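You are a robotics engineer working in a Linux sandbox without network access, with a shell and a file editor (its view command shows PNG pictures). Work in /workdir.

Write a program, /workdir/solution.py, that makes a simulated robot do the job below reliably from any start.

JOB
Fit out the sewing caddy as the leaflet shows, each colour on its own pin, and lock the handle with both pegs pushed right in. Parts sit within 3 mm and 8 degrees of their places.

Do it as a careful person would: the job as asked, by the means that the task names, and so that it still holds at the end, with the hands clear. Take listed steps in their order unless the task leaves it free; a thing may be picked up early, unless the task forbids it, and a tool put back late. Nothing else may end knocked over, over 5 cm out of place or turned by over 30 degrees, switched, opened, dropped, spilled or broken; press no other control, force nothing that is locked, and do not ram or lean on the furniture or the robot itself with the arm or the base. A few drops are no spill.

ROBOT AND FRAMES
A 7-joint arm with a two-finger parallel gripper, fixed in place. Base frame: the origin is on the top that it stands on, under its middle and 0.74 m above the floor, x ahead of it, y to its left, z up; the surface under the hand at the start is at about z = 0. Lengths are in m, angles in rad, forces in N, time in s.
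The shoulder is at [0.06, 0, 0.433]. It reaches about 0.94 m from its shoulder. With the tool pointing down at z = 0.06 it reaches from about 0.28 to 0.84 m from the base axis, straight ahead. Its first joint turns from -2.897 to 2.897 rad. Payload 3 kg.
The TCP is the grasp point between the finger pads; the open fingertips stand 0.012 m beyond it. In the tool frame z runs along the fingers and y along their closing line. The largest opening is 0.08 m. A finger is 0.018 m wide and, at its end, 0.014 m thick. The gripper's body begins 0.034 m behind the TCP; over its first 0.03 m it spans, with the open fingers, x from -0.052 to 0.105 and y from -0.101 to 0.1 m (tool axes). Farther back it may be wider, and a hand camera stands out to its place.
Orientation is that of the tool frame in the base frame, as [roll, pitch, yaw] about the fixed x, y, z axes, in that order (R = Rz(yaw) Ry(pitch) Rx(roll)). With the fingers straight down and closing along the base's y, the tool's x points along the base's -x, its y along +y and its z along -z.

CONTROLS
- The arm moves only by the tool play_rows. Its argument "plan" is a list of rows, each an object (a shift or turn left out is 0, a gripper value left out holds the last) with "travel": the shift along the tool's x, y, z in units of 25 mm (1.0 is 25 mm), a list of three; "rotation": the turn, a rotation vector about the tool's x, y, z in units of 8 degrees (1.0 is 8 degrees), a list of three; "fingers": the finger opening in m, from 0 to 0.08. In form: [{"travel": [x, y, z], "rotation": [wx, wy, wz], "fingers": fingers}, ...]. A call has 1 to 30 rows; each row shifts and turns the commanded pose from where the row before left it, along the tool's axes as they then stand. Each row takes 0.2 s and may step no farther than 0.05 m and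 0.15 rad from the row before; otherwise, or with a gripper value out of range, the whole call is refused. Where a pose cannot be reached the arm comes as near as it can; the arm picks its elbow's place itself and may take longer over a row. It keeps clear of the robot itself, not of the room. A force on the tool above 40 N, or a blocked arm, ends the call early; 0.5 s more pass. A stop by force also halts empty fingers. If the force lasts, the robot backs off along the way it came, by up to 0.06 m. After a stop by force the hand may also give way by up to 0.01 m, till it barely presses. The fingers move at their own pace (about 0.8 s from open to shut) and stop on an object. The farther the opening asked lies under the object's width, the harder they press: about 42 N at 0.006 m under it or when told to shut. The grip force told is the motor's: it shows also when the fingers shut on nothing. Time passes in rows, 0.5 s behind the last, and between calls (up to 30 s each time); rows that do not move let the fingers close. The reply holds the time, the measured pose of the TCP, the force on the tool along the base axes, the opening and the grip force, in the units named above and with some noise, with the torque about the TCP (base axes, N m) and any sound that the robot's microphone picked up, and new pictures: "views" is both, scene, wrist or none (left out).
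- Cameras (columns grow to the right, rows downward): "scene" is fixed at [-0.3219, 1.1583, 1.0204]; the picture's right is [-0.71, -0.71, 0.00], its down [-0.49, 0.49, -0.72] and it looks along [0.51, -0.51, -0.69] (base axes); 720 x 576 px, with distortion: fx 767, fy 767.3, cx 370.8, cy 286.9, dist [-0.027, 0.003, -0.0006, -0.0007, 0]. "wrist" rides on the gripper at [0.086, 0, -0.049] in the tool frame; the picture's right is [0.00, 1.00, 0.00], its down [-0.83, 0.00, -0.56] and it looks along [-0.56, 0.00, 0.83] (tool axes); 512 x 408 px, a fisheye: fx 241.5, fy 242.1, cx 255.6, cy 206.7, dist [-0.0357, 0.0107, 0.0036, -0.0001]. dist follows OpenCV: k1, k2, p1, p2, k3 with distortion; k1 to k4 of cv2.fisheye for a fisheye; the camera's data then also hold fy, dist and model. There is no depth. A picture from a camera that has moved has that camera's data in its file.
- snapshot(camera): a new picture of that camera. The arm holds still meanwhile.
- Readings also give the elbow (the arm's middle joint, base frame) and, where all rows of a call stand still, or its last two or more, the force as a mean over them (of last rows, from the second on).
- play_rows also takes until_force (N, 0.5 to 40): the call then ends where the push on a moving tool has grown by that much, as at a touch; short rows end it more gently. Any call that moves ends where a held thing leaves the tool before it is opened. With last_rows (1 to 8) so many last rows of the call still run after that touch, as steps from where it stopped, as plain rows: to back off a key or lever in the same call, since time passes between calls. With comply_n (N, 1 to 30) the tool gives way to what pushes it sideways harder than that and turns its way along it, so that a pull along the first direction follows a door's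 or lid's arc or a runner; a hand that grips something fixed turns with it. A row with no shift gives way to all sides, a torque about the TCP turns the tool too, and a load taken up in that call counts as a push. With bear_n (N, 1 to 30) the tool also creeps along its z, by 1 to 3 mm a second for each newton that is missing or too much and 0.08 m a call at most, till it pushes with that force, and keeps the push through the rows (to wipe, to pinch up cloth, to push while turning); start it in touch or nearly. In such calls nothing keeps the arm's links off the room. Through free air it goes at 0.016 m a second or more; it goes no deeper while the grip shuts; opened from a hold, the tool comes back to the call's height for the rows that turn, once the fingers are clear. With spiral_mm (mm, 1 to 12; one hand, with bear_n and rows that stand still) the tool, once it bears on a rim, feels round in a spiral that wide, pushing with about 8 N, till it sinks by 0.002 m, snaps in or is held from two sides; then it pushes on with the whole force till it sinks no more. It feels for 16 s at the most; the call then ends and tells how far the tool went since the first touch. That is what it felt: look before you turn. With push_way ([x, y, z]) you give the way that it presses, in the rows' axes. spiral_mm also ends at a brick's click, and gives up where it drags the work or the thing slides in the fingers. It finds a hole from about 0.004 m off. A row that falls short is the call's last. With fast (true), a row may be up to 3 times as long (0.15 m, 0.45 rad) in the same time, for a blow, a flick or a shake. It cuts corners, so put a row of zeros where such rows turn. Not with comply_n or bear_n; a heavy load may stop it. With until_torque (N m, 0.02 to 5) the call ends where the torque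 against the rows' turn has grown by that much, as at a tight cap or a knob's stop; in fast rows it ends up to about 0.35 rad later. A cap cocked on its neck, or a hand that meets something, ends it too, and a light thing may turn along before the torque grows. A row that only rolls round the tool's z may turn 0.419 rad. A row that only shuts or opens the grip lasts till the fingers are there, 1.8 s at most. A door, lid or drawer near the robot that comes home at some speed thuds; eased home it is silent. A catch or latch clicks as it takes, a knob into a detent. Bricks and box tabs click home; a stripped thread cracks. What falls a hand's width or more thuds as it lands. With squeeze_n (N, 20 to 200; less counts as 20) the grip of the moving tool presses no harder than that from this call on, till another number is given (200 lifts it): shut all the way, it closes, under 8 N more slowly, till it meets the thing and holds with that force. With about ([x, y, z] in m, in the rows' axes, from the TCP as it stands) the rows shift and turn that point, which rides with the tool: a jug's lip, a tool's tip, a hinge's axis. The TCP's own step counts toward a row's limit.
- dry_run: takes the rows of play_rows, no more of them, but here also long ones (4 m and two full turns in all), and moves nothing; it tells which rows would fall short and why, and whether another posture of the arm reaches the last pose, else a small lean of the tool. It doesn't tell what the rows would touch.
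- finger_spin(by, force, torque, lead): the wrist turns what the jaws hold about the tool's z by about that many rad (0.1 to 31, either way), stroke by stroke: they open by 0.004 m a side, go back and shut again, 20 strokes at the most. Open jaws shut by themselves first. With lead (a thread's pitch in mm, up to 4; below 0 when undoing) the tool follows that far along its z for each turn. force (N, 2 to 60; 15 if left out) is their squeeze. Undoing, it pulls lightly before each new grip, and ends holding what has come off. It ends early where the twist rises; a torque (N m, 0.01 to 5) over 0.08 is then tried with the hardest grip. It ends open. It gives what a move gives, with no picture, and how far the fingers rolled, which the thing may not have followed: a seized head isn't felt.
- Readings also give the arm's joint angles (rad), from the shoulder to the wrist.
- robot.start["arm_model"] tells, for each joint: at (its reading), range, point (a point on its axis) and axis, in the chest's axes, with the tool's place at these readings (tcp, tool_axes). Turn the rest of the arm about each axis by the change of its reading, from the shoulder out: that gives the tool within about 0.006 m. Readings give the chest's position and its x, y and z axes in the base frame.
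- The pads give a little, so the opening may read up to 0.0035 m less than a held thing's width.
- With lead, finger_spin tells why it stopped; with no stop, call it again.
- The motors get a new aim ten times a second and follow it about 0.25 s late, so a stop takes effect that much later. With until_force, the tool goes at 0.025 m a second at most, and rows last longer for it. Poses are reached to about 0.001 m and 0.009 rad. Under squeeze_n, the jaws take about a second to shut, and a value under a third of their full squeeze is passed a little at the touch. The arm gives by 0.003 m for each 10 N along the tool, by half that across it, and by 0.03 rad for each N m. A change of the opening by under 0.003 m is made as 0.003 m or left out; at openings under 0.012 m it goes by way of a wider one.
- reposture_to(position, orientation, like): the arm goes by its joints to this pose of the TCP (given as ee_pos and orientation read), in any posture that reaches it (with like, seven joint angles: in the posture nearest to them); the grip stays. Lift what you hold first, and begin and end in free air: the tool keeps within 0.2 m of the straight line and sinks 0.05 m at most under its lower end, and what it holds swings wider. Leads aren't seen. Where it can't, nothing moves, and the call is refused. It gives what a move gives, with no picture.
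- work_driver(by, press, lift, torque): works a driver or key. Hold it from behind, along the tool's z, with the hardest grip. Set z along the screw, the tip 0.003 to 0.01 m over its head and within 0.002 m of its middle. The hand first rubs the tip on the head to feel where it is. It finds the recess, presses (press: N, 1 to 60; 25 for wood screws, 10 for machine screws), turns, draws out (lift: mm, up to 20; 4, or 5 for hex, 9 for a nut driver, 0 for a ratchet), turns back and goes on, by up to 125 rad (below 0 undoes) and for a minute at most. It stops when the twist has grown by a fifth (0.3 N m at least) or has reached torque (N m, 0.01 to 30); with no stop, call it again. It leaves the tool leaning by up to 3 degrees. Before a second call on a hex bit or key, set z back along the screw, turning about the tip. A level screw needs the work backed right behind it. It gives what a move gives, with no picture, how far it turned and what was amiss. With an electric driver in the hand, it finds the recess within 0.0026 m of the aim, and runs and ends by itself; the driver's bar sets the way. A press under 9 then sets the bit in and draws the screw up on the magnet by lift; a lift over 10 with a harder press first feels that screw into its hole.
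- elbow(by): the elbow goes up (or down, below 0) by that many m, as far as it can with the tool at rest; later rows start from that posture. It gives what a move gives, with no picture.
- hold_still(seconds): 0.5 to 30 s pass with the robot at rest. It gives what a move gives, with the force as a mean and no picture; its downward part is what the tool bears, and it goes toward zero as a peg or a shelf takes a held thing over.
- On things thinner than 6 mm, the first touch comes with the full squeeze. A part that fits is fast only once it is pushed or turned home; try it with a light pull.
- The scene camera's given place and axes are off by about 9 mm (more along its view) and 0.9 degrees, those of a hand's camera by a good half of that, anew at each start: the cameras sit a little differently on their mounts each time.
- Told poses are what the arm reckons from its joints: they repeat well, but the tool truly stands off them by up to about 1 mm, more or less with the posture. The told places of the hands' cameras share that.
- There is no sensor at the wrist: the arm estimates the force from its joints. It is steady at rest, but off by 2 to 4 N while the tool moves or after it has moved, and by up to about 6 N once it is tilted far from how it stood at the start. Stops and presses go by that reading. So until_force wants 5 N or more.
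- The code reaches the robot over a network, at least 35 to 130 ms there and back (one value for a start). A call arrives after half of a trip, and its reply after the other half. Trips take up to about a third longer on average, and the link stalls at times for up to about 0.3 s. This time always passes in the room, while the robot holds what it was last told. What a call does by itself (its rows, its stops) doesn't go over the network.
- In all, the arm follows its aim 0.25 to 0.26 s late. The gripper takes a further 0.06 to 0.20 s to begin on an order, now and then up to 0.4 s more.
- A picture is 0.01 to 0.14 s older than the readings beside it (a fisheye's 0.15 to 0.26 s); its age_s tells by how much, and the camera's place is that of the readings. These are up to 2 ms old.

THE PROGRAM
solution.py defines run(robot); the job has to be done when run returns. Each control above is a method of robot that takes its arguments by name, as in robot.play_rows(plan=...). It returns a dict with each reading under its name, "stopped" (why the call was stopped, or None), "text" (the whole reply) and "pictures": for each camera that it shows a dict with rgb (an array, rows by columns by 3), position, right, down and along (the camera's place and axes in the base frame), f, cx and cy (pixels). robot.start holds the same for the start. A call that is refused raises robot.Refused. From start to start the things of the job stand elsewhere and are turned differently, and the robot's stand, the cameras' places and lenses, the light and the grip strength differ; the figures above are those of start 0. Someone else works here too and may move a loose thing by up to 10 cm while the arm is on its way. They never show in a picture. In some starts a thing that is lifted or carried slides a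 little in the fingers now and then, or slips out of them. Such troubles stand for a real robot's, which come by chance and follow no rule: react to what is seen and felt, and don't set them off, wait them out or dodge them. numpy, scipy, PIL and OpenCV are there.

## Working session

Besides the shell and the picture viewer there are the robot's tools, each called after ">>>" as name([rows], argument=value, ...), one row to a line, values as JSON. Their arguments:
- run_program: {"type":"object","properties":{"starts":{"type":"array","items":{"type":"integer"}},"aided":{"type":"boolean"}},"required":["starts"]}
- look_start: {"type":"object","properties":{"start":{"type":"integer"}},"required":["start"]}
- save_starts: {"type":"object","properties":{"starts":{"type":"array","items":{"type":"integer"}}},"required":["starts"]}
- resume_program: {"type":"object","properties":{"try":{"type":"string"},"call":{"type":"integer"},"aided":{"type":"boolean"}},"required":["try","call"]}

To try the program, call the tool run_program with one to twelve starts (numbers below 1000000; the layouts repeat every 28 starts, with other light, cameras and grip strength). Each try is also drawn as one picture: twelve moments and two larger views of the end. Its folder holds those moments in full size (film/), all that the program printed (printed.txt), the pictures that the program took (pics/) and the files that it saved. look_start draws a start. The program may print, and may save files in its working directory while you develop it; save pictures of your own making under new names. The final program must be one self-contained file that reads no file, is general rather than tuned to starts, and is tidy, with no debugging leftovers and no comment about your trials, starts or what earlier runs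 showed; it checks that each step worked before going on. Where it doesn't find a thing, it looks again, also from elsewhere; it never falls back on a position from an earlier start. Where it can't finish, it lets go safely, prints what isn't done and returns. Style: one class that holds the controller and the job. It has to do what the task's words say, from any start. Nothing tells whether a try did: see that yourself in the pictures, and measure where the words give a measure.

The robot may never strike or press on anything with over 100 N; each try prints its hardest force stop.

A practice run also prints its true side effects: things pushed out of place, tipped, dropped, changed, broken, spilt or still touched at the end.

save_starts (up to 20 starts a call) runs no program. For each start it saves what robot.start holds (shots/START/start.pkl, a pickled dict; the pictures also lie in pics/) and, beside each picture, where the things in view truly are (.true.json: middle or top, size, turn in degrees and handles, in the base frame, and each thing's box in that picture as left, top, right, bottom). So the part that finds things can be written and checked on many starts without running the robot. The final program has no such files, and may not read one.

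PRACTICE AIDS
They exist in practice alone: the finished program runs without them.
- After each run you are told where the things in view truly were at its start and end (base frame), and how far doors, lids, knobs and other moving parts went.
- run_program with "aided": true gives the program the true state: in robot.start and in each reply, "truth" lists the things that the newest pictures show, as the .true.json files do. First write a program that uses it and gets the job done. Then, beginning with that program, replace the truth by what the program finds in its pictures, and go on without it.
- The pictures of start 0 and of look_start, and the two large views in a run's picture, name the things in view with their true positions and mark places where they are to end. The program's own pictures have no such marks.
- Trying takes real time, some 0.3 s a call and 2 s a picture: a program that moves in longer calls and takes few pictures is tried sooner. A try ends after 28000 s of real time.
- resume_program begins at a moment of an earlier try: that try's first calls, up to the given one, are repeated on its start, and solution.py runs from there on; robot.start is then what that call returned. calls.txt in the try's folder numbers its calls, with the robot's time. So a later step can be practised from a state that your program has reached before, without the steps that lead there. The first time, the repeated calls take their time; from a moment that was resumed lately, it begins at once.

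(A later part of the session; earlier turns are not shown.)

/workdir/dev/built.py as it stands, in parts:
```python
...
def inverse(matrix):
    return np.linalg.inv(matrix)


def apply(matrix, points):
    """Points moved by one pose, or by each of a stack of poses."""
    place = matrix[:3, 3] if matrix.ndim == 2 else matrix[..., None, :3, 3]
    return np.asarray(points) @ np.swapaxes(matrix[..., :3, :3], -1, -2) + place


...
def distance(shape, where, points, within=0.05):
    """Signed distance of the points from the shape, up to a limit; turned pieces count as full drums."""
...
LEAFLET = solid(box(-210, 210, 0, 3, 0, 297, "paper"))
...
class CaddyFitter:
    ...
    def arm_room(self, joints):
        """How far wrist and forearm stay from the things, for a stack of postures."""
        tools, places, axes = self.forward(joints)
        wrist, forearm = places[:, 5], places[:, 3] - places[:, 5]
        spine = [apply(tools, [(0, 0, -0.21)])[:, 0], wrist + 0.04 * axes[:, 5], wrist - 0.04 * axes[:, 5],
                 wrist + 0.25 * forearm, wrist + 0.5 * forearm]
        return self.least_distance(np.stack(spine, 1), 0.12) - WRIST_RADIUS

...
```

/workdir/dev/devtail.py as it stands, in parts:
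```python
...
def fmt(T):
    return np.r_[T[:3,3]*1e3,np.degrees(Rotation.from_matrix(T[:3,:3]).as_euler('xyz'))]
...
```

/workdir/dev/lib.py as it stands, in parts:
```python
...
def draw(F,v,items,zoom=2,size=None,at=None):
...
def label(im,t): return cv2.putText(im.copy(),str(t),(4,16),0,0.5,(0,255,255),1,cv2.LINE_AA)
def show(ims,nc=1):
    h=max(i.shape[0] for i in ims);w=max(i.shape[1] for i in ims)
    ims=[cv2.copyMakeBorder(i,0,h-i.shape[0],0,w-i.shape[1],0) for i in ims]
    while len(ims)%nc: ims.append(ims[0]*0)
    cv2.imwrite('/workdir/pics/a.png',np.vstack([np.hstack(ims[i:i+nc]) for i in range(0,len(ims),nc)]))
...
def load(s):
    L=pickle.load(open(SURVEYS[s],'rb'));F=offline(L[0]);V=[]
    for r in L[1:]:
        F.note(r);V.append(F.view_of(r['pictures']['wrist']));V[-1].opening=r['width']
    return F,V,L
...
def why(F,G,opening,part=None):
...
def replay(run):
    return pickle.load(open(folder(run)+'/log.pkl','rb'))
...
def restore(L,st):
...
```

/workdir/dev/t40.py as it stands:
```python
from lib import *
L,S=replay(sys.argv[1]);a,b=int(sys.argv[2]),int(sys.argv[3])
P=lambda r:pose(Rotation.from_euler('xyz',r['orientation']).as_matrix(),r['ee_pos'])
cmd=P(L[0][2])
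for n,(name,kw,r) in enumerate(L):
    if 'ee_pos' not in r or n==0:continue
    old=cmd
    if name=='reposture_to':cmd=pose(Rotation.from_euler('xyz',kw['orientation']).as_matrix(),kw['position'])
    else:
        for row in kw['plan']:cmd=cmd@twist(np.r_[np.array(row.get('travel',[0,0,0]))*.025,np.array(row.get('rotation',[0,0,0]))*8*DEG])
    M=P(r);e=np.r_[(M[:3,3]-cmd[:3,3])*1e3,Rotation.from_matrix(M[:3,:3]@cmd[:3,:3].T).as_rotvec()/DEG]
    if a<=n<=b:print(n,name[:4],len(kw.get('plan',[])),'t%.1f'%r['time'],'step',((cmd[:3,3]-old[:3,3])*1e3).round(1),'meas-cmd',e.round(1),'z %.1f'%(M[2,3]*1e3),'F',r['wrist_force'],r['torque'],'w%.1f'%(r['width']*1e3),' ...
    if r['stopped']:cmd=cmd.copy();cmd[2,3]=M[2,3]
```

```bash
cd /workdir/dev; kill 7391; export OMP_NUM_THREADS=1; python t40.py 027_27 38 43; python t40.py 027_27 61 64; python t40.py 027_25 39 42; python t40.py 027_22 39 42; python t40.py 027_22 61 64;python t40.py 027_26 38 43; cat > t61.py <<'E'
from lib import *
for run,k in (('027_27',5),('027_27',12),('027_25',5),('027_22',5)):
    L,S=replay(run);F,V,items=restore(L,S[k]);p=items[0]
    print(run,fmt(inverse(F.mat.pose)@F.tool),why(F,F.tool,F.opening,p),F.joints, F.arm_room(F.joints[None]))
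    print('  palm-leaflet',distance(LEAFLET,F.leaflet.pose,apply(F.tool,F.palm_points)).min(), L[S[k]['call']][2]['text'][:400])
E
python t61.py
```

```text
38 play 3 t92.4 step [0. 0. 0.] meas-cmd [ 0.1  0.5  0.4  0.   0.1 -0.1] z 108.3 F [0.6, 0.5, -0.9] [-0.04, 0.06, -0.03] w12.8 
39 play 2 t93.4 step [0. 0. 0.] meas-cmd [-0.   0.4  0.3  0.   0.1 -0.1] z 108.2 F [0.6, 0.6, -0.9] [-0.04, 0.06, -0.05] w12.8 
40 play 3 t94.6 step [  0.4  -4.8 -32. ] meas-cmd [-0.  -0.5  0.2 -0.  -0.3 -0. ] z 76.1 F [0.3, 1.4, -0.4] [-0.22, -0.05, 0.04] w12.8 
41 play 19 t98.0 step [  0.1  -4.2 -32.2] meas-cmd [ 0.2  0.9 11.4 -0.  -0.2  0.1] z 55.0 F [1.4, 0.8, -1.3] [-0.05, 0.13, 0.03] w12.8 STOP
42 play 1 t98.9 step [0. 0. 0.] meas-cmd [-0.1  1.9  0.1 -0.  -0.2  0.1] z 55.1 F [1.1, 0.6, -0.4] [0.01, 0.08, 0.02] w19.6 
43 play 13 t102.1 step [-0.1  5.2 39.7] meas-cmd [-0.   1.3  0.5 -0.  -0.2  0.1] z 95.2 F [0.0, -0.8, -0.6] [0.01, 0.04, -0.19] w19.6 
61 play 2 t135.5 step [0. 0. 0.] meas-cmd [ 0.4 -0.2 -0.4 -0.3 -0.1  0.2] z 107.6 F [0.2, 0.7, -1.1] [0.1, 0.15, 0.06] w12.8 
62 play 3 t136.8 step [ -0.2  -3.  -32.3] meas-cmd [ 0.3  0.1 -0.5  0.  -0.1 -0.2] z 75.2 F [1.4, 0.6, -0.3] [-0.15, 0.35, 0.09] w12.8 
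63 play 19 t140.1 step [  0.   -3.7 -32.3] meas-cmd [-0.   1.1 13.1 -0.1 -0.1 -0.2] z 56.5 F [-0.1, 0.6, 1.8] [-0.05, 0.27, -0.04] w12.8 STOP
64 play 1 t141.1 step [0. 0. 0.] meas-cmd [-0.1  1.5 -0.5 -0.1 -0.1 -0.2] z 56.0 F [1.0, 0.6, -0.4] [-0.05, 0.26, -0.04] w19.6 
39 play 2 t97.4 step [0. 0. 0.] meas-cmd [ 0.2 -0.1  0.2  0.   0.1 -0. ] z 108.4 F [-1.1, -1.0, 0.1] [0.08, -0.22, -0.06] w13.4 
40 play 3 t98.7 step [ -0.3  -3.7 -32.2] meas-cmd [-0.6 -0.   0.  -0.1  0.1  0.1] z 76.0 F [-0.6, -0.1, 0.8] [-0.15, -0.18, 0.0] w13.4 
41 play 19 t102.1 step [  0.   -3.9 -32.3] meas-cmd [ 0.5  0.8 12.7 -0.2  0.1  0.1] z 56.4 F [0.4, -0.8, 2.1] [-0.06, -0.21, -0.1] w13.4 STOP
42 play 1 t103.1 step [0. 0. 0.] meas-cmd [-0.1  2.  -1.3 -0.2  0.1  0.1] z 55.1 F [-0.4, -1.2, 1.3] [-0.12, -0.2, -0.09] w20.2 
39 play 2 t94.6 step [0. 0. 0.] meas-cmd [ 0.2  0.3  0.1  0.1  0.  -0.1] z 108.3 F [-1.3, 1.1, 0.3] [-0.09, -0.07, 0.04] w12.6 
40 play 3 t96.0 step [ -0.3  -4.5 -32. ] meas-cmd [ 0.5  0.4  0.  -0.4 -0.  -0.1] z 76.2 F [-0.5, 1.9, -0.9] [-0.12, -0.11, 0.07] w12.6 
41 play 19 t99.4 step [ -0.   -4.2 -32.2] meas-cmd [ 0.3  1.4 11.3 -0.2 -0.3 -0.2] z 55.3 F [-1.6, 1.9, -0.6] [-0.06, -0.21, 0.09] w12.6 STOP
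42 play 1 t100.4 step [0. 0. 0.] meas-cmd [ 0.3  1.3  0.1 -0.2 -0.3 -0.2] z 55.4 F [-1.7, 2.0, -0.6] [-0.06, -0.22, 0.09] w19.6 
61 play 2 t138.7 step [0. 0. 0.] meas-cmd [-0.3 -0.1 -0.1  0.   0.1  0.1] z 108.1 F [-0.7, 2.0, 0.4] [-0.18, -0.2, 0.14] w13.1 
62 play 3 t140.0 step [  0.1  -2.7 -32.4] meas-cmd [ 0.3  0.6 -0.6  0.   0.1  0.2] z 75.2 F [-2.1, 2.2, -1.7] [-0.19, -0.33, 0.21] w13.1 
63 play 19 t144.4 step [ -0.   -3.6 -32.3] meas-cmd [ 0.  -0.1  0.4  0.   0.1  0.2] z 43.9 F [-0.9, 1.2, -0.4] [-0.04, -0.13, 0.02] w13.1 
64 play 1 t145.4 step [0. 0. 0.] meas-cmd [-0.1 -0.3  0.5 -0.1  0.1  0.2] z 44.0 F [-1.7, 0.7, -0.2] [-0.07, -0.28, 0.0] w5.3 
38 play 3 t92.7 step [0. 0. 0.] meas-cmd [-0.1  0.1  0.2  0.  -0.   0.2] z 108.2 F [-1.2, -1.1, -1.2] [0.13, -0.11, 0.13] w13.2 
39 play 2 t93.7 step [0. 0. 0.] meas-cmd [-0.1  0.1  0.2  0.  -0.   0.2] z 108.2 F [-1.3, -1.1, -1.2] [0.13, -0.12, 0.14] w13.2 
40 play 3 t95.0 step [  0.6  -4.3 -31.9] meas-cmd [ 0.2  0.  -0.5  0.1 -0.3  0.2] z 75.6 F [-1.4, -0.6, -0.2] [-0.01, -0.23, 0.12] w13.2 
41 play 19 t99.4 step [  0.   -4.  -32.3] meas-cmd [ 0.1  0.3  0.2 -0.  -0.3  0.2] z 44.1 F [-0.8, -0.8, 0.3] [0.09, -0.22, -0.05] w13.2 
42 play 1 t100.4 step [0. 0. 0.] meas-cmd [ 0.1  0.1  0.2 -0.  -0.3  0.2] z 44.1 F [-1.5, -2.0, -0.4] [0.11, -0.36, -0.02] w5.4 
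43 play 9 t102.8 step [ 0.  0. 25.] meas-cmd [-0.2 -0.2  0.7  0.1 -0.3  0.2] z 69.6 F [-1.2, -1.5, -1.6] [0.1, -0.12, 0.11] w5.4 
027_27 [  -0.28   10.93   54.99 -172.6     0.39    0.15] m0.80 q4 2.04  [-0.7   0.79 -0.03  2.04 -0.34  0.23 -0.39] [0.06]
  palm-leaflet 0.01189942555897422 time: 98.0
ee_pos: [0.5004, -0.3788, 0.055]
orientation: [-3.011, 0.007, -3.14]
wrist_force: [1.4, 0.8, -1.3]
torque: [-0.05, 0.13, 0.03]
width: 0.0128
gripper_force: 0.1
joint angles: [-0.702, 0.794, -0.026, 2.039, -0.337, 0.229, -0.394]
elbow: [0.275, -0.1841, 0.5961]
joints allow a turn about the tool's z of: [3.491, -3.84]
chest position: [-0.0001, -0.0, 0.4329]
chest axes: [[1.0, 0.0, 0.0], [
027_27 [ -0.08  10.13  56.49 173.4   -0.1  179.77] m0.33 q4 2.01  [-0.95  0.81  0.19  2.   -0.73  0.33 -3.27] [0.06]
  palm-leaflet 0.012237028693281582 time: 140.1
ee_pos: [0.5002, -0.378, 0.0565]
orientation: [3.025, -0.002, -0.005]
wrist_force: [-0.1, 0.6, 1.8]
torque: [-0.05, 0.27, -0.04]
width: 0.0128
gripper_force: 0.3
joint angles: [-0.953, 0.813, 0.194, 1.997, -0.726, 0.333, -3.274]
elbow: [0.238, -0.223, 0.5911]
joints allow a turn about the tool's z of: [6.283, -0.524]
chest position: [-0.0001, -0.0, 0.4329]
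chest axes: [[1.0, 0.0, 0.0],
027_25 [ -95.55   11.19   57.2   172.9    -0.06 -179.97] m0.31 q4 1.71  [-0.83  0.95  0.22  1.71 -0.59  0.49 -3.32] [0.06]
  palm-leaflet 0.012462711267120397 time: 102.1
ee_pos: [0.5949, -0.3784, 0.0564]
orientation: [3.018, 0.0, 0.0]
wrist_force: [0.4, -0.8, 2.1]
torque: [-0.06, -0.21, -0.1]
width: 0.0134
gripper_force: 0.3
joint angles: [-0.827, 0.946, 0.216, 1.705, -0.595, 0.494, -3.323]
elbow: [0.2792, -0.2109, 0.5519]
joints allow a turn about the tool's z of: [6.283, -0.524]
chest position: [0.0, -0.0, 0.4329]
chest axes: [[1.0, 0.0, 0.0], [0.0, 
027_22 [  -0.54   10.67   55.65 -172.41    0.24   -0.21] m0.80 q4 2.05  [-0.69  0.79 -0.04  2.04 -0.32  0.23 -0.4 ] [0.06]
  palm-leaflet 0.012836743528091665 time: 99.4
ee_pos: [0.5002, -0.3782, 0.0553]
orientation: [-3.009, 0.004, 3.138]
wrist_force: [-1.6, 1.9, -0.6]
torque: [-0.06, -0.21, 0.09]
width: 0.0126
gripper_force: 0.1
joint angles: [-0.689, 0.792, -0.035, 2.04, -0.323, 0.234, -0.398]
elbow: [0.2762, -0.1821, 0.596]
joints allow a turn about the tool's z of: [3.491, -3.84]
chest position: [-0.0002, -0.0003, 0.433]
chest axes: [[1.0, 0.0, 0.0
```

```bash
cd /workdir/dev; for f in ../runs/02[0-7]_start*/trace.txt; do echo "#### $f"; awk '/insert (long|cross|handle)/{p=1} /^==|  ->/{p=0} p' $f | grep -E "insert|stopped|release|held" | cut -c1-140 | sed -e 's/play_rows stopped in //; s/: the force on the tool changed by as much as was ask//; s/^ *//' | awk '/^insert/{printf "\n%s %s: ",$2,$4;next} /^track/{l=$0;sub(/.*err/,"",l);sub(/ s[0-9]*$/,"",l);next} /^#/{printf "%s %s%s | ",l,$2,$3;next} {printf "%s",$0}' | cut -c1-260; echo; done 2>/dev/null
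```

```text
#### ../runs/020_start2/trace.txt

long #43: release #51 t117 off [0.1 0.5 0.3] F [-0.6, 0.5, 4.7]
cross #63: release #71 t158 off [0.8 0.6 0.1] F [0.7, -1.5, 4.6]

#### ../runs/021_start2/trace.txt

long #43: [-0.   0.2  1.4] tilt 0/0 dyaw 0.1 row25 | release #51 t117 off [0.4 0.7 0.2] F [1.2, 0.3, 1.3]
cross #62: [-0.3 -0.2  1.7] tilt 0/0 dyaw -0.1 row12 | release #72 t162 off [0.7 0.8 0.2] F [0.7, 1.6, 3.7]
cross #113: [0.  0.3 2.1] tilt 0/1 dyaw -0.0 row25 | release #121 t272 off [1.1 2.  0.1] F [0.7, 0.9, 0.7]

#### ../runs/022_start2/trace.txt

handle t790: release #39 t808 off [0.6 0.4 0.2] F [1.8, 0.5, 3.7][ 1.   0.5 -0.4] tilt 0/0 dyaw 0.0 row11 | 

#### ../runs/023_start2/trace.txt

handle t789: [ 0.3 -0.1 -0.9] tilt 0/0 dyaw 0.1 row27 | release #39 t807 off [0.6 0.8 0.3] F [1.8, 0.8, 0.2]

#### ../runs/024_start59/trace.txt

#### ../runs/024_start64/trace.txt

#### ../runs/024_start65/trace.txt

#### ../runs/024_start69/trace.txt

#### ../runs/024_start74/trace.txt

#### ../runs/024_start75/trace.txt

#### ../runs/024_start76/trace.txt

#### ../runs/025_start2/trace.txt

handle t790: [0.5 0.3 0.2] tilt 0/0 dyaw 0.0 row27 | release #39 t809 off [0.8 0.8 0.1] F [2.6, 0.6, 0.7]

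#### ../runs/026_start2/trace.txt

#### ../runs/027_start21/trace.txt

long #43: [-0.8 -0.7  0.5] tilt 0/0 dyaw 0.0 row24 | release #51 t119 off [0.3 0.6 0.3] F [-1.3, 1.3, 0.6]
cross #65: [-0.7 -0.9  0.4] tilt 0/0 dyaw -0.1 row24 | release #73 t168 off [0.5 0.7 0.2] F [-0.6, 1.1, 1.7]
cross #116: [-0.3 -0.4 -0.2] tilt 1/0 dyaw -0.1 row24 | release #124 t289 off [0.2 0.5 0.2] F [-1.7, 0.9, 1.4]

#### ../runs/027_start22/trace.txt

long #65: [ 1.4 -0.8  0.7] tilt 0/0 dyaw -0.1 row24 | release #73 t165 off [0.5 0.7 0.3] F [-2.2, 3.4, 0.0]
cross #88: [-0.4 -0.1  0.7] tilt 0/0 dyaw 0.0 row13 | [-0.4 -0.1  0.7] tilt 0/0 dyaw 0.0 row14 | release #98 t225 off [0.2 0.6 0.2] F [-2.2, 1.4, -1.2]
cross #141: [ 0.1 -0.7  0.5] tilt 0/0 dyaw 0.1 row25 | release #149 t348 off [0.3 0.9 0.3] F [-2.5, -1.2, -0.3]
handle t999: release #443 t1017 off [0.5 0.9 0.1] F [-0.5, 1.6, -0.9]

#### ../runs/027_start24/trace.txt

long #43: release #51 t121 off [0.8 0.5 0.1] F [-0.9, -2.2, 4.4]
cross #65: release #73 t172 off [0.5 1.  0.1] F [-1.3, 1.1, 3.5]
cross #117: [-0.  -1.   1.4] tilt 2/3 dyaw -0.7 row6e | [-0.1 -1.   0.8] tilt 2/2 dyaw -0.8 row5e | [-0.2 -1.   0.4] tilt 2/3 dyaw -0.7 row5e | [ 0.4 -1.   0.4] tilt 2/3 dyaw -0.7 row14 | [ 0.4 -1.   0.4] tilt 2/3 dyaw -0.7 row14 | [ 0.4 -1.   0.4] tilt 2/3 dy

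#### ../runs/027_start25/trace.txt

long #86: [-0.1  1.   0.2] tilt 0/0 dyaw 0.0 row24 | release #94 t223 off [0.6 0.5 0.2] F [-0.8, -2.0, 1.0]
cross #108: [-0.7  0.7  0.8] tilt 0/0 dyaw -0.1 row14 | release #118 t276 off [0.6 0.1 0.4] F [-0.6, 1.6, 6.8]
cross #162: release #170 t399 off [0.5 0.6 0.3] F [-1.9, -1.8, 5.1]
handle t1185: release #538 t1205 off [ 0.7 -1.2  0.4] F [0.4, -1.7, 0.5]

#### ../runs/027_start26/trace.txt

long #43: [-0.3 -0.4  0.9] tilt 0/0 dyaw -0.2 row12 | [-0.3 -0.4  0.9] tilt 0/0 dyaw -0.2 row5e | [-0.3 -0.4  0.9] tilt 0/0 dyaw -0.2 row6e | [-0.3 -0.4  0.9] tilt 0/0 dyaw -0.2 row9: | release #57 t140 off [ 1.6 12.2  0.2] F [-1.0, 0.1, 2.1]

#### ../runs/027_start27/trace.txt

long #154: [1.8 0.5 0.6] tilt 0/0 dyaw 0.0 row25 | release #162 t372 off [0.6 0.9 0.3] F [0.2, -0.3, 1.5]
cross #176: [ 0.  -0.1  1.7] tilt 0/0 dyaw 0.1 row11 | [ 0.  -0.1  1.7] tilt 0/0 dyaw 0.1 row5e | [ 0.  -0.1  1.7] tilt 0/0 dyaw 0.1 row7e | [ 0.  -0.1  1.7] tilt 0/0 dyaw 0.1 row9e | release #190 t444 off [ 1.3 14.2  0.3] F [0.8, -3.1, 1.4]
cross #245: [0.2 0.5 0.6] tilt 0/0 dyaw -0.2 row25 | release #253 t592 off [0.5 1.1 0.1] F [1.3, 0.5, 2.1]
```

```bash
cd /workdir/dev; export OMP_NUM_THREADS=1; grep -n -m1 -A42 "insert cross" ../runs/027_start27/trace.txt | cut -c1-150 | sed -e 's/play_rows stopped in //; s/: the force on the tool changed by as much as was ask//'; echo; grep -n -A22 "insert cross divider #117" ../runs/027_start24/trace.txt | cut -c1-150| sed -e 's/play_rows stopped in //; s/: the force on the tool changed by as much as was ask//'
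```

```text
94:  insert cross divider #176 t407 s50
95-    track caddy  0.56 err[0.4 0.  0.1] tilt 0/0 dyaw -0.0 s51
96-    track cross divider held 0.63 err[0.3 0.3 0.9] tilt 0/0 dyaw 0.1 s52
97-    track caddy  0.56 err[0.5 0.2 0. ] tilt 0/0 dyaw -0.0 s53
98-    track cross divider held 0.64 err[ 0.  -0.1  1.7] tilt 0/0 dyaw 0.1 s54
99-      #184 row 11  F [-0.3, 1.5, 1.6]
100-      #186 row 5e  F [1.2, 0.8, 1.7]
101-      #188 row 7e  F [-0.4, -1.5, 4.0]
102-      #190 row 9e  F [0.8, -3.1, 1.4]
103-    release #190 t444 off [ 1.3 14.2  0.3] F [0.8, -3.1, 1.4]
104-    track caddy  0.56 err[ 0.5  0.4 -0.2] tilt 0/0 dyaw -0.0 s55
105-    seat cross divider 0.64 [0.4 9.2 1.6] err[ 0.4  0.  -3. ] tilt 2/5 dyaw -0.1 s56
106-  -> False cpu 4
107-== cross divider #196 t455 s57
108-  press cross divider #196 t455 s58
109-      #201 row 21  F [2.1, 0.4, 0.1]
110-    track caddy  0.56 err[ 0.6  0.2 -0.3] tilt 0/0 dyaw -0.0 s59
111-    seat cross divider 0.59 [0.2 0.1 1.4] err[ 0.6  0.4 -0.3] tilt 1/0 dyaw -0.0 s60
112-  -> True cpu 3
113-== cross divider #208 t480 s61
114-  plan cross divider cpu 4 None
115-  plan cross divider cpu 4 None
116-  make_way cross divider #208 t480 s62
117-  plan cross divider cpu 0 cost 0.0 hold [ 18.   0.  33. 180.   0.   0.] pick cost 0.0 tilt 1 errand 0.0
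118-  plan handle cpu 1 cost 8.5 hold [ 70.   0. 118. 180.  20.   0.] pick cost 1.0 tilt 20 errand 7.0
119-  take handle #208 t480 s63
120-    track handle  0.53 err[-0.   0.7 -0.8] tilt 1/0 dyaw -0.3 s64
121-    width 16.0 force 28.9
122-  set_down handle #216 t508 s65
123-    track handle held 0.40 err[-0.3 -0.1 -1. ] tilt 0/0 dyaw -0.2 s66
124-    release #222 t523 off [175.1 -16.4   0.2] F [1.1, 2.4, 3.3]
125-  search handle #224 t528 s67
126-    seat handle 0.10 [ 0.2 12.8  0.9] err[  0.5 175.1  28. ] tilt 1/0 dyaw 0.1 s68
127-    found s69 cpu 1
128-      handle 0.57 err[ 0.5  0.6 -0.2] tilt 0/0 dyaw -0.2
129-  -> False cpu 15
130-== cross divider #237 t550 s70
131-  plan cross divider cpu 0 cost 0.0 hold [ 18.   0.  33. 180.   0.   0.] pick cost 0.0 tilt 1 errand 0.0
132-  take cross divider #237 t550 s71
133-    track cross divider  0.65 err[ 0.5 -0.   0.1] tilt 1/0 dyaw 0.1 s72
134-    width 5.4 force 28.6
135-  insert cross divider #245 t572 s73
136-    track caddy  0.53 err[ 0.7  0.1 -0.2] tilt 0/0 dyaw -0.0 s74

69:  insert cross divider #117 t278 s34
70-    track caddy  0.51 err[ 0.6  0.6 -0.5] tilt 2/2 dyaw 0.1 s35
71-    track cross divider held 0.60 err[ 0.2 -0.8  1.9] tilt 3/4 dyaw -0.7 s36
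72-    track caddy  0.49 err[ 0.5  0.6 -0.4] tilt 2/2 dyaw 0.2 s37
73-    track cross divider held 0.61 err[-0.  -1.   1.4] tilt 2/3 dyaw -0.7 s38
74-      #125 row 6e  F [-1.3, 0.8, 1.3]
75-    track caddy  0.48 err[ 0.7  0.5 -0.5] tilt 2/2 dyaw 0.1 s39
76-    track cross divider held 0.61 err[-0.1 -1.   0.8] tilt 2/2 dyaw -0.8 s40
77-      #129 row 5e  F [-0.9, 0.6, -1.1]
78-    track caddy  0.51 err[ 0.6 -0.6 -0.5] tilt 2/2 dyaw 0.1 s41
79-    track cross divider held 0.61 err[-0.2 -1.   0.4] tilt 2/3 dyaw -0.7 s42
80-      #133 row 5e  F [0.9, 0.8, -0.6]
81-    track caddy  0.50 err[ 0.6 -0.4 -0.5] tilt 2/2 dyaw 0.0 s43
82-    track cross divider held 0.57 err[ 0.4 -1.   0.4] tilt 2/3 dyaw -0.7 s44
83-      #137 row 14  F [-0.9, 1.0, -0.7]
84-      #139 row 14  F [0.7, 1.4, 0.3]
85-      #141 row 6e  F [0.0, 0.8, -0.8]
86-    release #141 t331 off [0.2 1.1 0.5] F [0.0, 0.8, -0.8]
87-    track caddy  0.51 err[ 0.8 -0.4 -0.5] tilt 2/2 dyaw 0.0 s45
88-    seat cross divider 0.58 [ 1.  -0.2  2.3] err[ 1.  -0.6 -0.3] tilt 5/2 dyaw -0.0 s46
89-  -> True cpu 8
90-== red reel #148 t341 s47
91-  plan red reel cpu 0 cost 0.0 hold [  0.   0.  42. 180.   0.   0.] pick cost 0.0 tilt 0 errand 0.0
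```

```bash
cd /workdir/dev; export OMP_NUM_THREADS=1; f=../runs/027_start25/trace.txt; grep -n "inspect\|FAIL\|REFUSED\|LOSE" $f | cut -c1-220; n=$(grep -n "== inspect" $f | sed -n 2p | cut -d: -f1); sed -n "$n,\$p" $f | cut -c1-130 | head -75
```

```text
24:    LOSE long divider cannot be got at #41 t102 s5
35:    LOSE long divider cannot be got at #63 t154 s12
209:      REFUSED reposture_to it found no way there; nothing moved
210:      REFUSED reposture_to it found no way there; nothing moved
211:      REFUSED reposture_to it found no way there; nothing moved
212:    FAIL the arm cannot take up that posture
245:      REFUSED reposture_to it found no way there; nothing moved
309:== inspect #509 t1142 s193
397:== inspect #682 t1564 s257
428:== inspect #729 t1670 s283
462:== inspect #786 t1800 s312
== inspect #682 t1564 s257
    track caddy  0.47 err[ 0.5  1.  -0.1] tilt 0/0 dyaw -0.5 s258
    seat long divider 0.59 [ 0.1 -0.1  0.1] err[ 0.5  1.1 -0.2] tilt 0/0 dyaw -0.5 s259
    seat cross divider 0.54 [ 0.2 -0.   0.2] err[-0.2  0.4 -0.1] tilt 0/0 dyaw -0.3 s260
    seat cross divider 0.50 [0.2 0.1 0.3] err[ 0.4  0.6 -0.1] tilt 0/0 dyaw 0.4 s261
    seat red reel 0.53 [0.6 0.2 0.4] err[-0.   0.4 -0.1] tilt 0/0 s262
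    seat orange reel 0.54 [0.7 0.2 0.4] err[ 0.5  0.8 -0. ] tilt 1/0 s263
    seat yellow reel 0.52 [0.1 0.2 0. ] err[ 0.4  1.1 -0. ] tilt 0/0 s264
    seat green reel 0.47 [ 0.1 -0.3  1.2] err[ 0.   0.3 -0.4] tilt 1/0 s265
    seat blue reel 0.49 [ 0.2 -0.3  0.2] err[-0.4  0.6 -0.4] tilt 0/0 s266
    seat purple reel 0.53 [ 0.1 -0.4  0.7] err[ 0.2 -0.3 -0.5] tilt 1/0 s267
    seat pincushion 0.51 [0.3 2.  2.5] err[-0.8  0.8  1.3] tilt 3/0 s268
    seat thimble 0.49 [ 0.6 -0.   0.7] err[ 0.1  0.6 -0.6] tilt 1/0 s269
    seat needle case 0.32 [0.  0.7 1.2] err[-1.   1.   0.6] tilt 1/0 s270
    seat bobbin 0.50 [0.3 0.8 0.8] err[-0.3  1.1  0.8] tilt 1/0 s271
    seat handle 0.53 [0.4 0.7 0.2] err[0.2 0.3 0.1] tilt 0/0 dyaw -0.5 s272
    seat peg 0.33 [0.2 0.3 0.5] err[-28.8 293.6  -0.2] tilt 90/21 s273
    seat peg 0.30 [0.1 4.1 0.2] err[ 0.1 -3.4 -0. ] tilt 90/21 s274
  -> cpu 6 ['pincushion', 'peg']
== pincushion #696 t1592 s275
  search pincushion #696 t1592 s276
    seat pincushion 0.50 [0.6 1.8 0.8] err[-0.5  0.8  1.1] tilt 1/0 s277
    found s278 cpu 4
      pincushion 0.50 err[-0.5  0.8  1.1] tilt 1/0
  -> True cpu 8
== peg #712 t1628 s279
  search peg #712 t1628 s280
    seat peg 0.53 [ 0.  -0.4  2.1] err[-0.4  1.1 -0. ] tilt 92/21 s281
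    found s282 cpu 6
      peg 0.53 err[-0.4  1.1 -0. ] tilt 92/21
  -> True cpu 10
== inspect #729 t1670 s283
    track caddy  0.47 err[ 0.5  0.9 -0.2] tilt 0/0 dyaw -0.5 s284
    seat long divider 0.60 [ 0.  -0.1  0.1] err[ 0.5  0.9 -0.3] tilt 0/0 dyaw -0.5 s285
    seat cross divider 0.55 [ 0.3 -0.1  0.2] err[-0.2  0.2 -0.3] tilt 0/0 dyaw -0.3 s286
    seat cross divider 0.49 [ 0.2 -0.   0.4] err[ 0.4  0.5 -0.2] tilt 0/0 dyaw 0.5 s287
    seat red reel 0.53 [ 0.5 -0.   0.3] err[ 0.1  0.3 -0.3] tilt 0/0 s288
    seat orange reel 0.54 [0.6 0.1 0.4] err[ 0.5  0.7 -0.2] tilt 0/0 s289
    seat yellow reel 0.53 [ 0.1 -0.1  0.1] err[ 0.4  0.9 -0.4] tilt 0/0 s290
    seat green reel 0.48 [ 0.1 -0.1  1.2] err[ 0.1  0.2 -0.4] tilt 1/0 s291
    seat blue reel 0.49 [ 0.2 -0.2  0.3] err[-0.4  0.5 -0.4] tilt 0/0 s292
    seat purple reel 0.51 [ 0.3 -0.2  0.6] err[ 0.4 -0.4 -0.4] tilt 1/0 s293
    seat pincushion 0.51 [0.3 1.9 2.5] err[-0.8  0.6  1.3] tilt 3/0 s294
    seat thimble 0.49 [0.6 0.4 0.3] err[ 0.   0.4 -0.2] tilt 0/0 s295
    seat needle case 0.31 [0.1 0.9 1.2] err[-1.   0.7  0.8] tilt 1/0 s296
    seat bobbin 0.47 [0.4 0.5 1.1] err[-0.1  0.9  0.4] tilt 1/0 s297
    seat handle 0.53 [0.5 0.9 0.1] err[0.3 0.3 0.2] tilt 0/0 dyaw -0.4 s298
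    seat peg 0.32 [0.1 0.4 0.4] err[-28.8 293.6  -0.2] tilt 90/21 s299
    seat peg 0.29 [0.1 3.3 0.3] err[ 0.  -2.7 -0.1] tilt 90/21 s300
  -> cpu 6 ['pincushion', 'peg']
== pincushion #743 t1700 s301
  search pincushion #743 t1700 s302
    seat pincushion 0.50 [0.7 1.8 0.9] err[-0.5  0.8  1.1] tilt 1/0 s303
    found s304 cpu 4
      pincushion 0.50 err[-0.5  0.8  1.1] tilt 1/0
  press pincushion #759 t1736 s305
    track caddy  0.49 err[0.2 1.  0. ] tilt 0/0 dyaw -0.4 s306
    seat pincushion 0.49 [0.4 0.2 1. ] err[-1.2  0.8 -0.4] tilt 1/0 s307
  -> True cpu 13
== peg #769 t1761 s308
  search peg #769 t1761 s309
    seat peg 0.51 [ 0.2 -0.2  2.1] err[-0.5  0.9  0.1] tilt 92/21 s310
    found s311 cpu 7
      peg 0.51 err[-0.5  0.9  0.1] tilt 92/21
  -> True cpu 11
== inspect #786 t1800 s312
    track caddy  0.47 err[ 0.4  1.  -0.2] tilt 0/0 dyaw -0.5 s313
    seat long divider 0.58 [ 0.  -0.1  0.1] err[ 0.5  0.9 -0.3] tilt 0/0 dyaw -0.5 s314
    seat cross divider 0.54 [ 0.3 -0.2  0.2] err[-0.2  0.3 -0.3] tilt 0/0 dyaw -0.3 s315
    seat cross divider 0.49 [ 0.2 -0.   0.3] err[ 0.5  0.6 -0.2] tilt 0/0 dyaw 0.5 s316
    seat red reel 0.54 [ 0.6 -0.1  0.7] err[-0.   0.3 -0.4] tilt 1/0 s317
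    seat orange reel 0.54 [0.5 0.6 0.4] err[0.6 0.8 0.3] tilt 0/0 s318
    seat yellow reel 0.52 [0.  0.  0.5] err[ 0.4  1.  -0.3] tilt 1/0 s319
    seat green reel 0.47 [ 0.1 -0.3  1.4] err[-0.   0.3 -0.5] tilt 1/0 s320
    seat blue reel 0.50 [ 0.3 -0.3  0.8] err[-0.6  0.7 -0.5] tilt 1/0 s321
```

```bash
cd /workdir/dev; export OMP_NUM_THREADS=1; f=../runs/027_start25/trace.txt;  sed -n "200,308p" $f | sed -e 's/play_rows stopped in //; s/: the force on the tool changed by as much as was ask//'| cut -c1-130
```

```text
== thimble #316 t712 s125
  search thimble #316 t712 s126
    found s127 cpu 2
      thimble 0.49 err[-0.1  0.2 -0.5] tilt 0/0
  plan thimble cpu 1 cost 0.6 hold [  0.   0.  19. 180.   0.   0.] pick cost 0.2 tilt 0 errand 0.0
  take thimble #330 t740 s128
    track thimble  0.58 err[-0.4  0.8 -0.4] tilt 0/0 s129
    width 19.2 force 24.8
  insert thimble #338 t763 s130
      REFUSED reposture_to it found no way there; nothing moved
      REFUSED reposture_to it found no way there; nothing moved
      REFUSED reposture_to it found no way there; nothing moved
    FAIL the arm cannot take up that posture
  recover #343 t767
  set_down thimble #343 t767 s131
    track thimble held 0.48 err[-0.   0.4  1.1] tilt 1/0 s132
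      #348 row 11  F [0.0, -0.3, 0.1]
    release #348 t789 off [186.6 -46.    0.3] F [0.0, -0.3, 0.1]
== thimble #352 t797 s133
  search thimble #352 t797 s134
    found s135 cpu 3
      thimble 0.54 err[ 0.4  0.1 -0.5] tilt 0/0
  plan thimble cpu 3 cost 1.0 hold [ -1.   0.  19. 180. -10.   0.] pick cost 0.3 tilt 10 errand 0.0
  take thimble #365 t825 s136
    track thimble  0.58 err[ 0.5 -0.5 -0.5] tilt 0/0 s137
    width 18.9 force 25.0
  insert thimble #373 t847 s138
    track caddy  0.52 err[ 0.  -0.1  0.1] tilt 0/0 dyaw -0.1 s139
    track thimble held 0.52 err[0.3 0.6 0.9] tilt 3/0 s140
    track caddy  0.52 err[-0.1  0.1  0.2] tilt 0/0 dyaw -0.1 s141
    track thimble held 0.50 err[-0.5  1.8  1.7] tilt 1/3 s142
    release #381 t861 off [0.5 1.3 0.3] F [-4.0, 1.4, 5.7]
    track caddy  0.50 err[-0.2 -0.2  0.1] tilt 0/0 dyaw -0.1 s143
    seat thimble 0.67 [0.1 1.5 2.6] err[-0.6  0.7  1.3] tilt 3/0 s144
  -> True cpu 12
== needle case #384 t866 s145
  search needle case #384 t866 s146
    found s147 cpu 6
      needle case 0.40 err[0.1 0.2 0.4] tilt 91/90
  plan needle case cpu 3 cost 7.4 hold [  5.   0.  63. 180.  60.   0.] pick cost 2.9 tilt 31 errand 0.0
  plan needle case cpu 3 cost 7.4 hold [  5.   0.  63. 180.  60.   0.] pick cost 2.9 tilt 31 errand 0.0
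  take needle case #397 t894 s148
    track needle case  0.42 err[-0.7  0.5  0.4] tilt 91/90 s149
    width 21.4 force 25.1
  insert needle case #405 t925 s150
      REFUSED reposture_to it found no way there; nothing moved
    track caddy  0.51 err[ 0.2  0.2 -0.1] tilt 0/0 dyaw 0.2 s151
    track needle case held 0.54 err[-1.4 -1.3  0.9] tilt 1/1 s152
    track caddy  0.48 err[ 0.8  0.7 -0.2] tilt 0/0 dyaw 0.4 s153
    track needle case held 0.53 err[-0.9 -1.3  0.8] tilt 1/2 s154
      #415 row 5e  F [-1.8, -2.1, 0.3]
    track caddy  0.49 err[ 0.8  0.5 -0.2] tilt 0/0 dyaw 0.5 s155
    track needle case held 0.54 err[-1.7 -1.   0.6] tilt 1/3 s156
      #419 row 5e  F [-2.3, -0.8, -0.4]
    track caddy  0.47 err[ 0.8  0.7 -0.4] tilt 0/0 dyaw 0.6 s157
    track needle case held 0.54 err[-1.7 -1.   0.3] tilt 1/3 s158
      #423 row 5e  F [-2.8, -1.3, 1.0]
    track caddy  0.46 err[ 0.9  0.8 -0.5] tilt 0/0 dyaw 0.6 s159
    track needle case held 0.53 err[-2.9 -1.9 -0.1] tilt 1/3 s160
      #427 row 5e  F [-2.7, -1.8, 1.6]
    track caddy  0.48 err[ 0.9  0.6 -0.4] tilt 0/0 dyaw 0.6 s161
    track needle case held 0.55 err[-2.7 -1.9 -0.6] tilt 0/4 s162
      #431 row 4e  F [-4.2, -2.6, 0.9]
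    track caddy  0.47 err[ 1.1  0.9 -0.4] tilt 0/0 dyaw 0.7 s163
    track needle case held 0.54 err[-2.5 -1.8 -0.8] tilt 1/4 s164
      #435 row 5e  F [-3.9, -2.7, 1.3]
    track caddy  0.44 err[ 1.1  0.8 -0.5] tilt 0/0 dyaw 0.7 s165
    track needle case held 0.53 err[-2.6 -1.8 -1.1] tilt 0/4 s166
      #439 row 5e  F [-4.5, -2.8, 0.1]
    track caddy  0.46 err[ 0.9  0.6 -0.4] tilt 0/0 dyaw 0.6 s167
    track needle case held 0.52 err[-3.5 -2.6 -0.7] tilt 0/4 s168
      #443 row 5e  F [-3.4, -1.9, 1.0]
  recover #444 t984
  set_down needle case #444 t984 s169
    track needle case held 0.59 err[-1.6 -0.4  0.6] tilt 8/5 s170
      #450 row 11  F [-1.5, -1.7, 0.2]
    release #450 t1005 off [214.4 -19.1   8.5] F [-1.5, -1.7, 0.2]
== needle case #454 t1013 s171
  search needle case #454 t1013 s172
    found s173 cpu 3
      needle case 0.59 err[0.3 0.  0.1] tilt 0/0
  plan needle case cpu 1 cost 0.4 hold [  0.   0.  60. 180.   0.   0.] pick cost 0.4 tilt 0 errand 0.0
  take needle case #468 t1041 s174
    track needle case  0.60 err[0.1 0.3 0.2] tilt 0/0 s175
    width 22.1 force 25.6
  insert needle case #476 t1065 s176
    track caddy  0.54 err[ 0.   0.3 -0.1] tilt 0/0 dyaw -0.0 s177
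    track needle case held 0.52 err[0.3 0.7 0.3] tilt 0/0 s178
    track caddy  0.54 err[-0.1  0.4 -0.1] tilt 0/0 dyaw -0.1 s179
    track needle case held 0.53 err[ 0.3 -0.1  0.3] tilt 0/0 s180
    release #484 t1082 off [0.7 0.8 0.2] F [-1.3, -0.8, 4.1]
    track caddy  0.53 err[ 0.   0.4 -0. ] tilt 0/0 dyaw -0.1 s181
    seat needle case 0.45 [0.3 0.5 0.5] err[-0.2  0.   0.6] tilt 1/0 s182
  -> True cpu 9
== bobbin #487 t1087 s183
  plan bobbin cpu 4 cost 2.3 hold [  0.   0.  16. 180.   0.   0.] pick cost 1.7 tilt 0 errand 0.0
  take bobbin #487 t1087 s184
    track bobbin  0.63 err[-0.8  0.7 -0.5] tilt 180/0 s185
    width 19.8 force 24.7
  insert bobbin #496 t1108 s186
    track caddy  0.54 err[-0.1  0.3  0.1] tilt 0/0 dyaw -0.0 s187
    track bobbin held 0.47 err[0.  0.7 0.1] tilt 0/1 s188
    track caddy  0.50 err[-0.5  0.2  0. ] tilt 0/0 dyaw 0.1 s189
    track bobbin held 0.45 err[-0.4  0.2  0.9] tilt 0/1 s190
      #504 row 14  F [2.6, 0.4, -0.7]
    release #506 t1136 off [0.9 0.3 0.1] F [1.8, -2.0, 8.5]
    track caddy  0.56 err[-0.5  0.2 -0. ] tilt 0/0 dyaw 0.0 s191
    seat bobbin 0.58 [0.3 0.3 0.7] err[-0.4  1.   0.4] tilt 1/0 s192
  -> True cpu 7
```

```bash
cd /workdir/dev; export OMP_NUM_THREADS=1; cat > t62.py <<'E'
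from lib import *
L,S=replay(sys.argv[1]);ims=[]
for k in eval(sys.argv[2]):
    F,V,items=restore(L,S[k])
    ims.append(label(draw(F,V[0],[F.caddy,items[0]],float(sys.argv[3])),k))
show(ims,2)
E
python t62.py 027_25 "[152,160]" 2
```

```text
(no output)
```

View /workdir/pics/a.png

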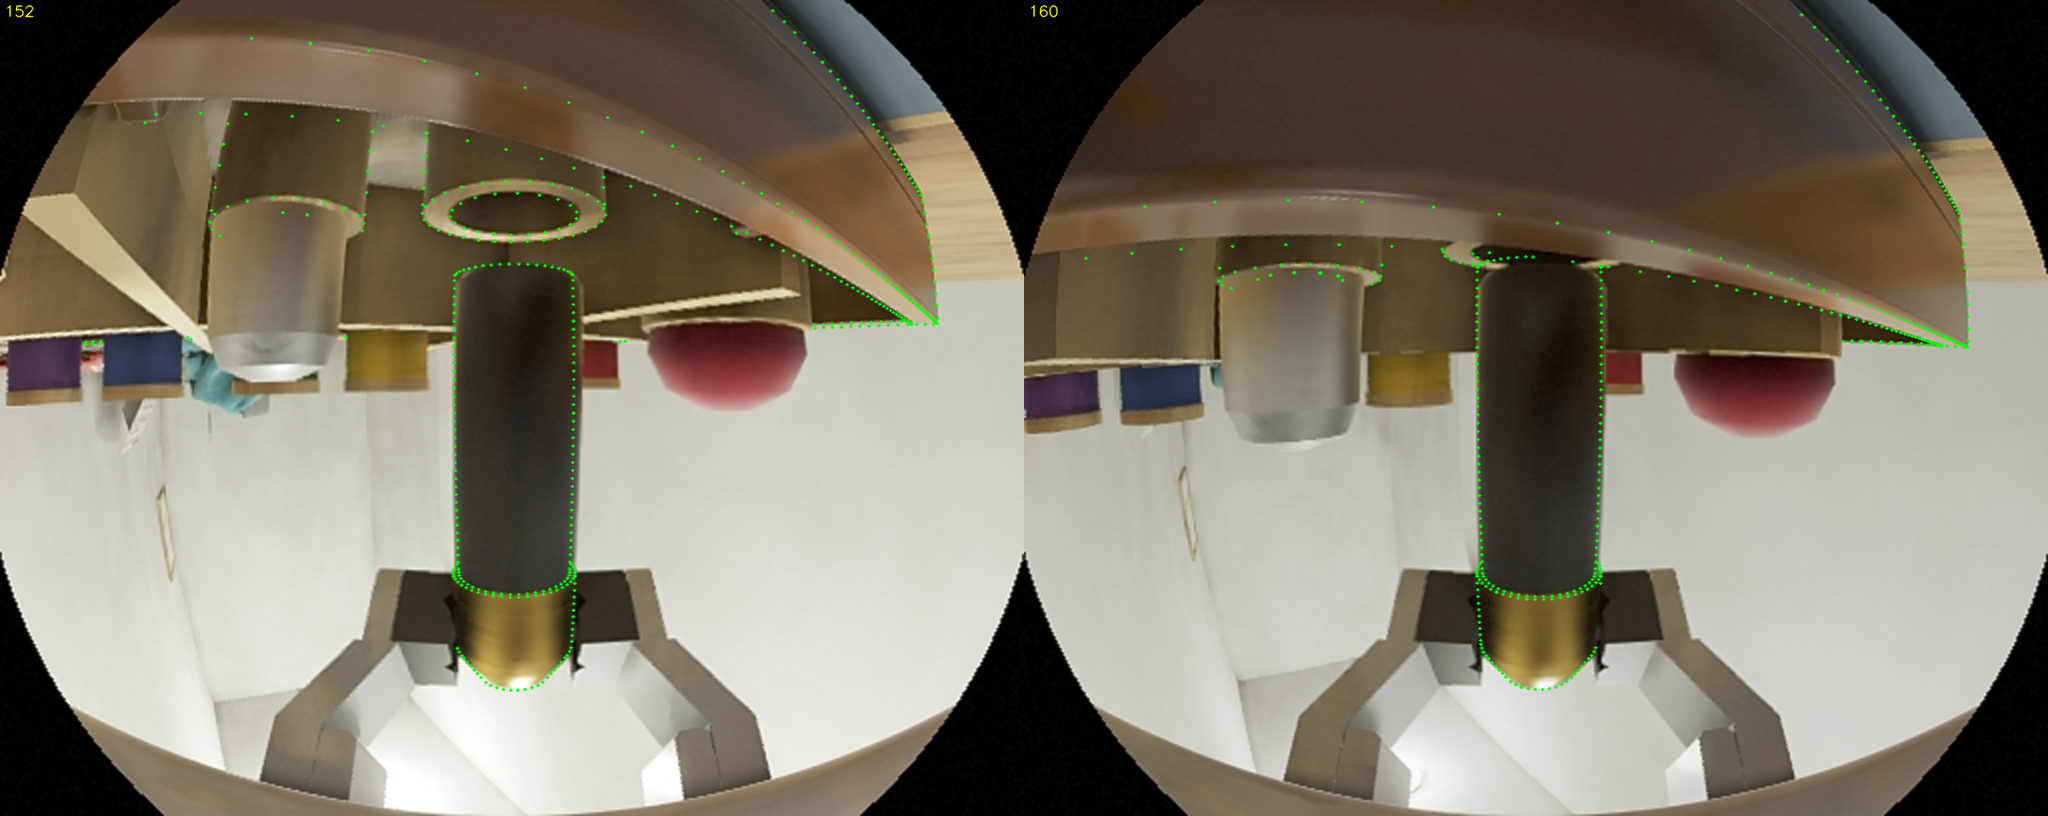

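```bash
cd /workdir/dev; export OMP_NUM_THREADS=1; cat > t63.py <<'E'
from lib import *
for f in sorted(glob.glob('/workdir/runs/02[4-9]_start*/log.pkl')):
    L,S=pickle.load(open(f,'rb'))
    for n,(name,kw,r) in enumerate(L):
        if 'refused' in r:
            k=max(k for k in range(n) if 'joint angles' in L[k][2])
            print(f[14:-8],n,np.array(L[k][2]['joint angles']),np.array(L[k][2]['ee_pos']),'->',np.array(kw['like']),np.array(kw['position']),r['refused'][:80])
E
python t63.py; for s in 24 27; do f=../runs/027_start$s/trace.txt; n=$(grep -n "FAIL" $f | head -1| cut -d: -f1); sed -n "$((n-9)),$((n+14))p" $f | cut -c1-150; echo; done
```

```text
026_start2 42 [-2.34  0.08  1.04  2.9  -0.27  0.19 -3.65] [ 0.18 -0.32  0.18] -> [-0.8   0.14 -0.11  2.66  0.45  0.83  1.85] [ 0.29 -0.23  0.18] it found no way there; nothing moved
027_start25 340 [-0.7   0.58 -0.76  2.52 -1.99 -0.42 -1.96] [ 0.16 -0.31  0.12] -> [-0.5   0.47 -0.    2.41 -0.01  0.26  0.98] [ 0.48 -0.23  0.12] it found no way there; nothing moved
027_start25 341 [-0.7   0.58 -0.76  2.52 -1.99 -0.42 -1.96] [ 0.16 -0.31  0.12] -> [-0.6   0.53 -0.38  2.46 -1.   -0.08 -0.49] [ 0.36 -0.36  0.11] it found no way there; nothing moved
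027_start25 343 [-0.64  0.56 -0.58  2.49 -1.48 -0.26 -1.24] [ 0.27 -0.35  0.11] -> [-0.6   0.53 -0.38  2.46 -1.   -0.08 -0.49] [ 0.36 -0.36  0.11] it found no way there; nothing moved
027_start25 407 [-1.59  0.12 -0.08  2.71  1.01  0.65  0.53] [ 0.07 -0.36  0.18] -> [-0.72  0.37  0.    2.48  1.61  1.01 -2.79] [ 0.47 -0.2   0.18] it found no way there; nothing moved
    seat green reel 0.64 [0.7 0.2 0.8] err[ 0.3 -0.4 -0.3] tilt 3/2 s86
  -> True cpu 3
== blue reel #227 t512 s87
  search blue reel #227 t512 s88
    found s89 cpu 2
      blue reel 0.56 err[ 0.3 -0.4 -0.6] tilt 90/90
  plan blue reel cpu 4 None
  plan blue reel cpu 16 cost 15.7 hold [  3.   0.  47. 180.  40.   0.] pick cost 6.5 tilt 50 errand 7.0
  take blue reel #242 t541 s90
    FAIL there is no clear way for the arm
  recover #243 t568
== blue reel #245 t572 s91
  plan blue reel cpu 4 None
  plan blue reel cpu 17 cost 16.1 hold [  3.   0.  47. 180.  40.   0.] pick cost 6.8 tilt 50 errand 7.0
  take blue reel #245 t572 s92
    FAIL there is no clear way for the arm
  recover #246 t598
== blue reel #248 t603 s93
  plan blue reel cpu 4 None
  plan blue reel cpu 17 cost 16.3 hold [  3.   0.  47. 180.  45.   0.] pick cost 6.4 tilt 45 errand 7.0
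  take blue reel #248 t603 s94
    FAIL there is no clear way for the arm
  recover #249 t627
== blue reel #249 t627 s95

    seat green reel 0.67 [ 0.1 -0.   0.5] err[-0.8  0.4  0.5] tilt 0/0 s119
  -> True cpu 4
== blue reel #338 t780 s120
  plan blue reel cpu 1 cost 0.6 hold [  0.   0.  42. 180.   0.   0.] pick cost 0.6 tilt 1 errand 0.0
  take blue reel #338 t780 s121
    track blue reel  0.61 err[ 0.3  0.1 -0.1] tilt 179/0 s122
    width 28.6 force 29.2
  insert blue reel #347 t798 s123
      #348 play_rows  ['out of reach, approached as far as the arm can'] F [1.4, 0.4, 1.1]
    FAIL the arm was held up
  recover #348 t802
  set_down blue reel #348 t802 s124
    FAIL there is no clear way for the arm
  recover #348 t802
  set_down blue reel #348 t802 s125
    FAIL there is no clear way for the arm
  recover #348 t802
  set_down blue reel #348 t802 s126
    FAIL there is no clear way for the arm
  recover #348 t802
  set_down blue reel #348 t802 s127
    FAIL there is no clear way for the arm
  recover #348 t802
  set_down blue reel #348 t802 s128
```

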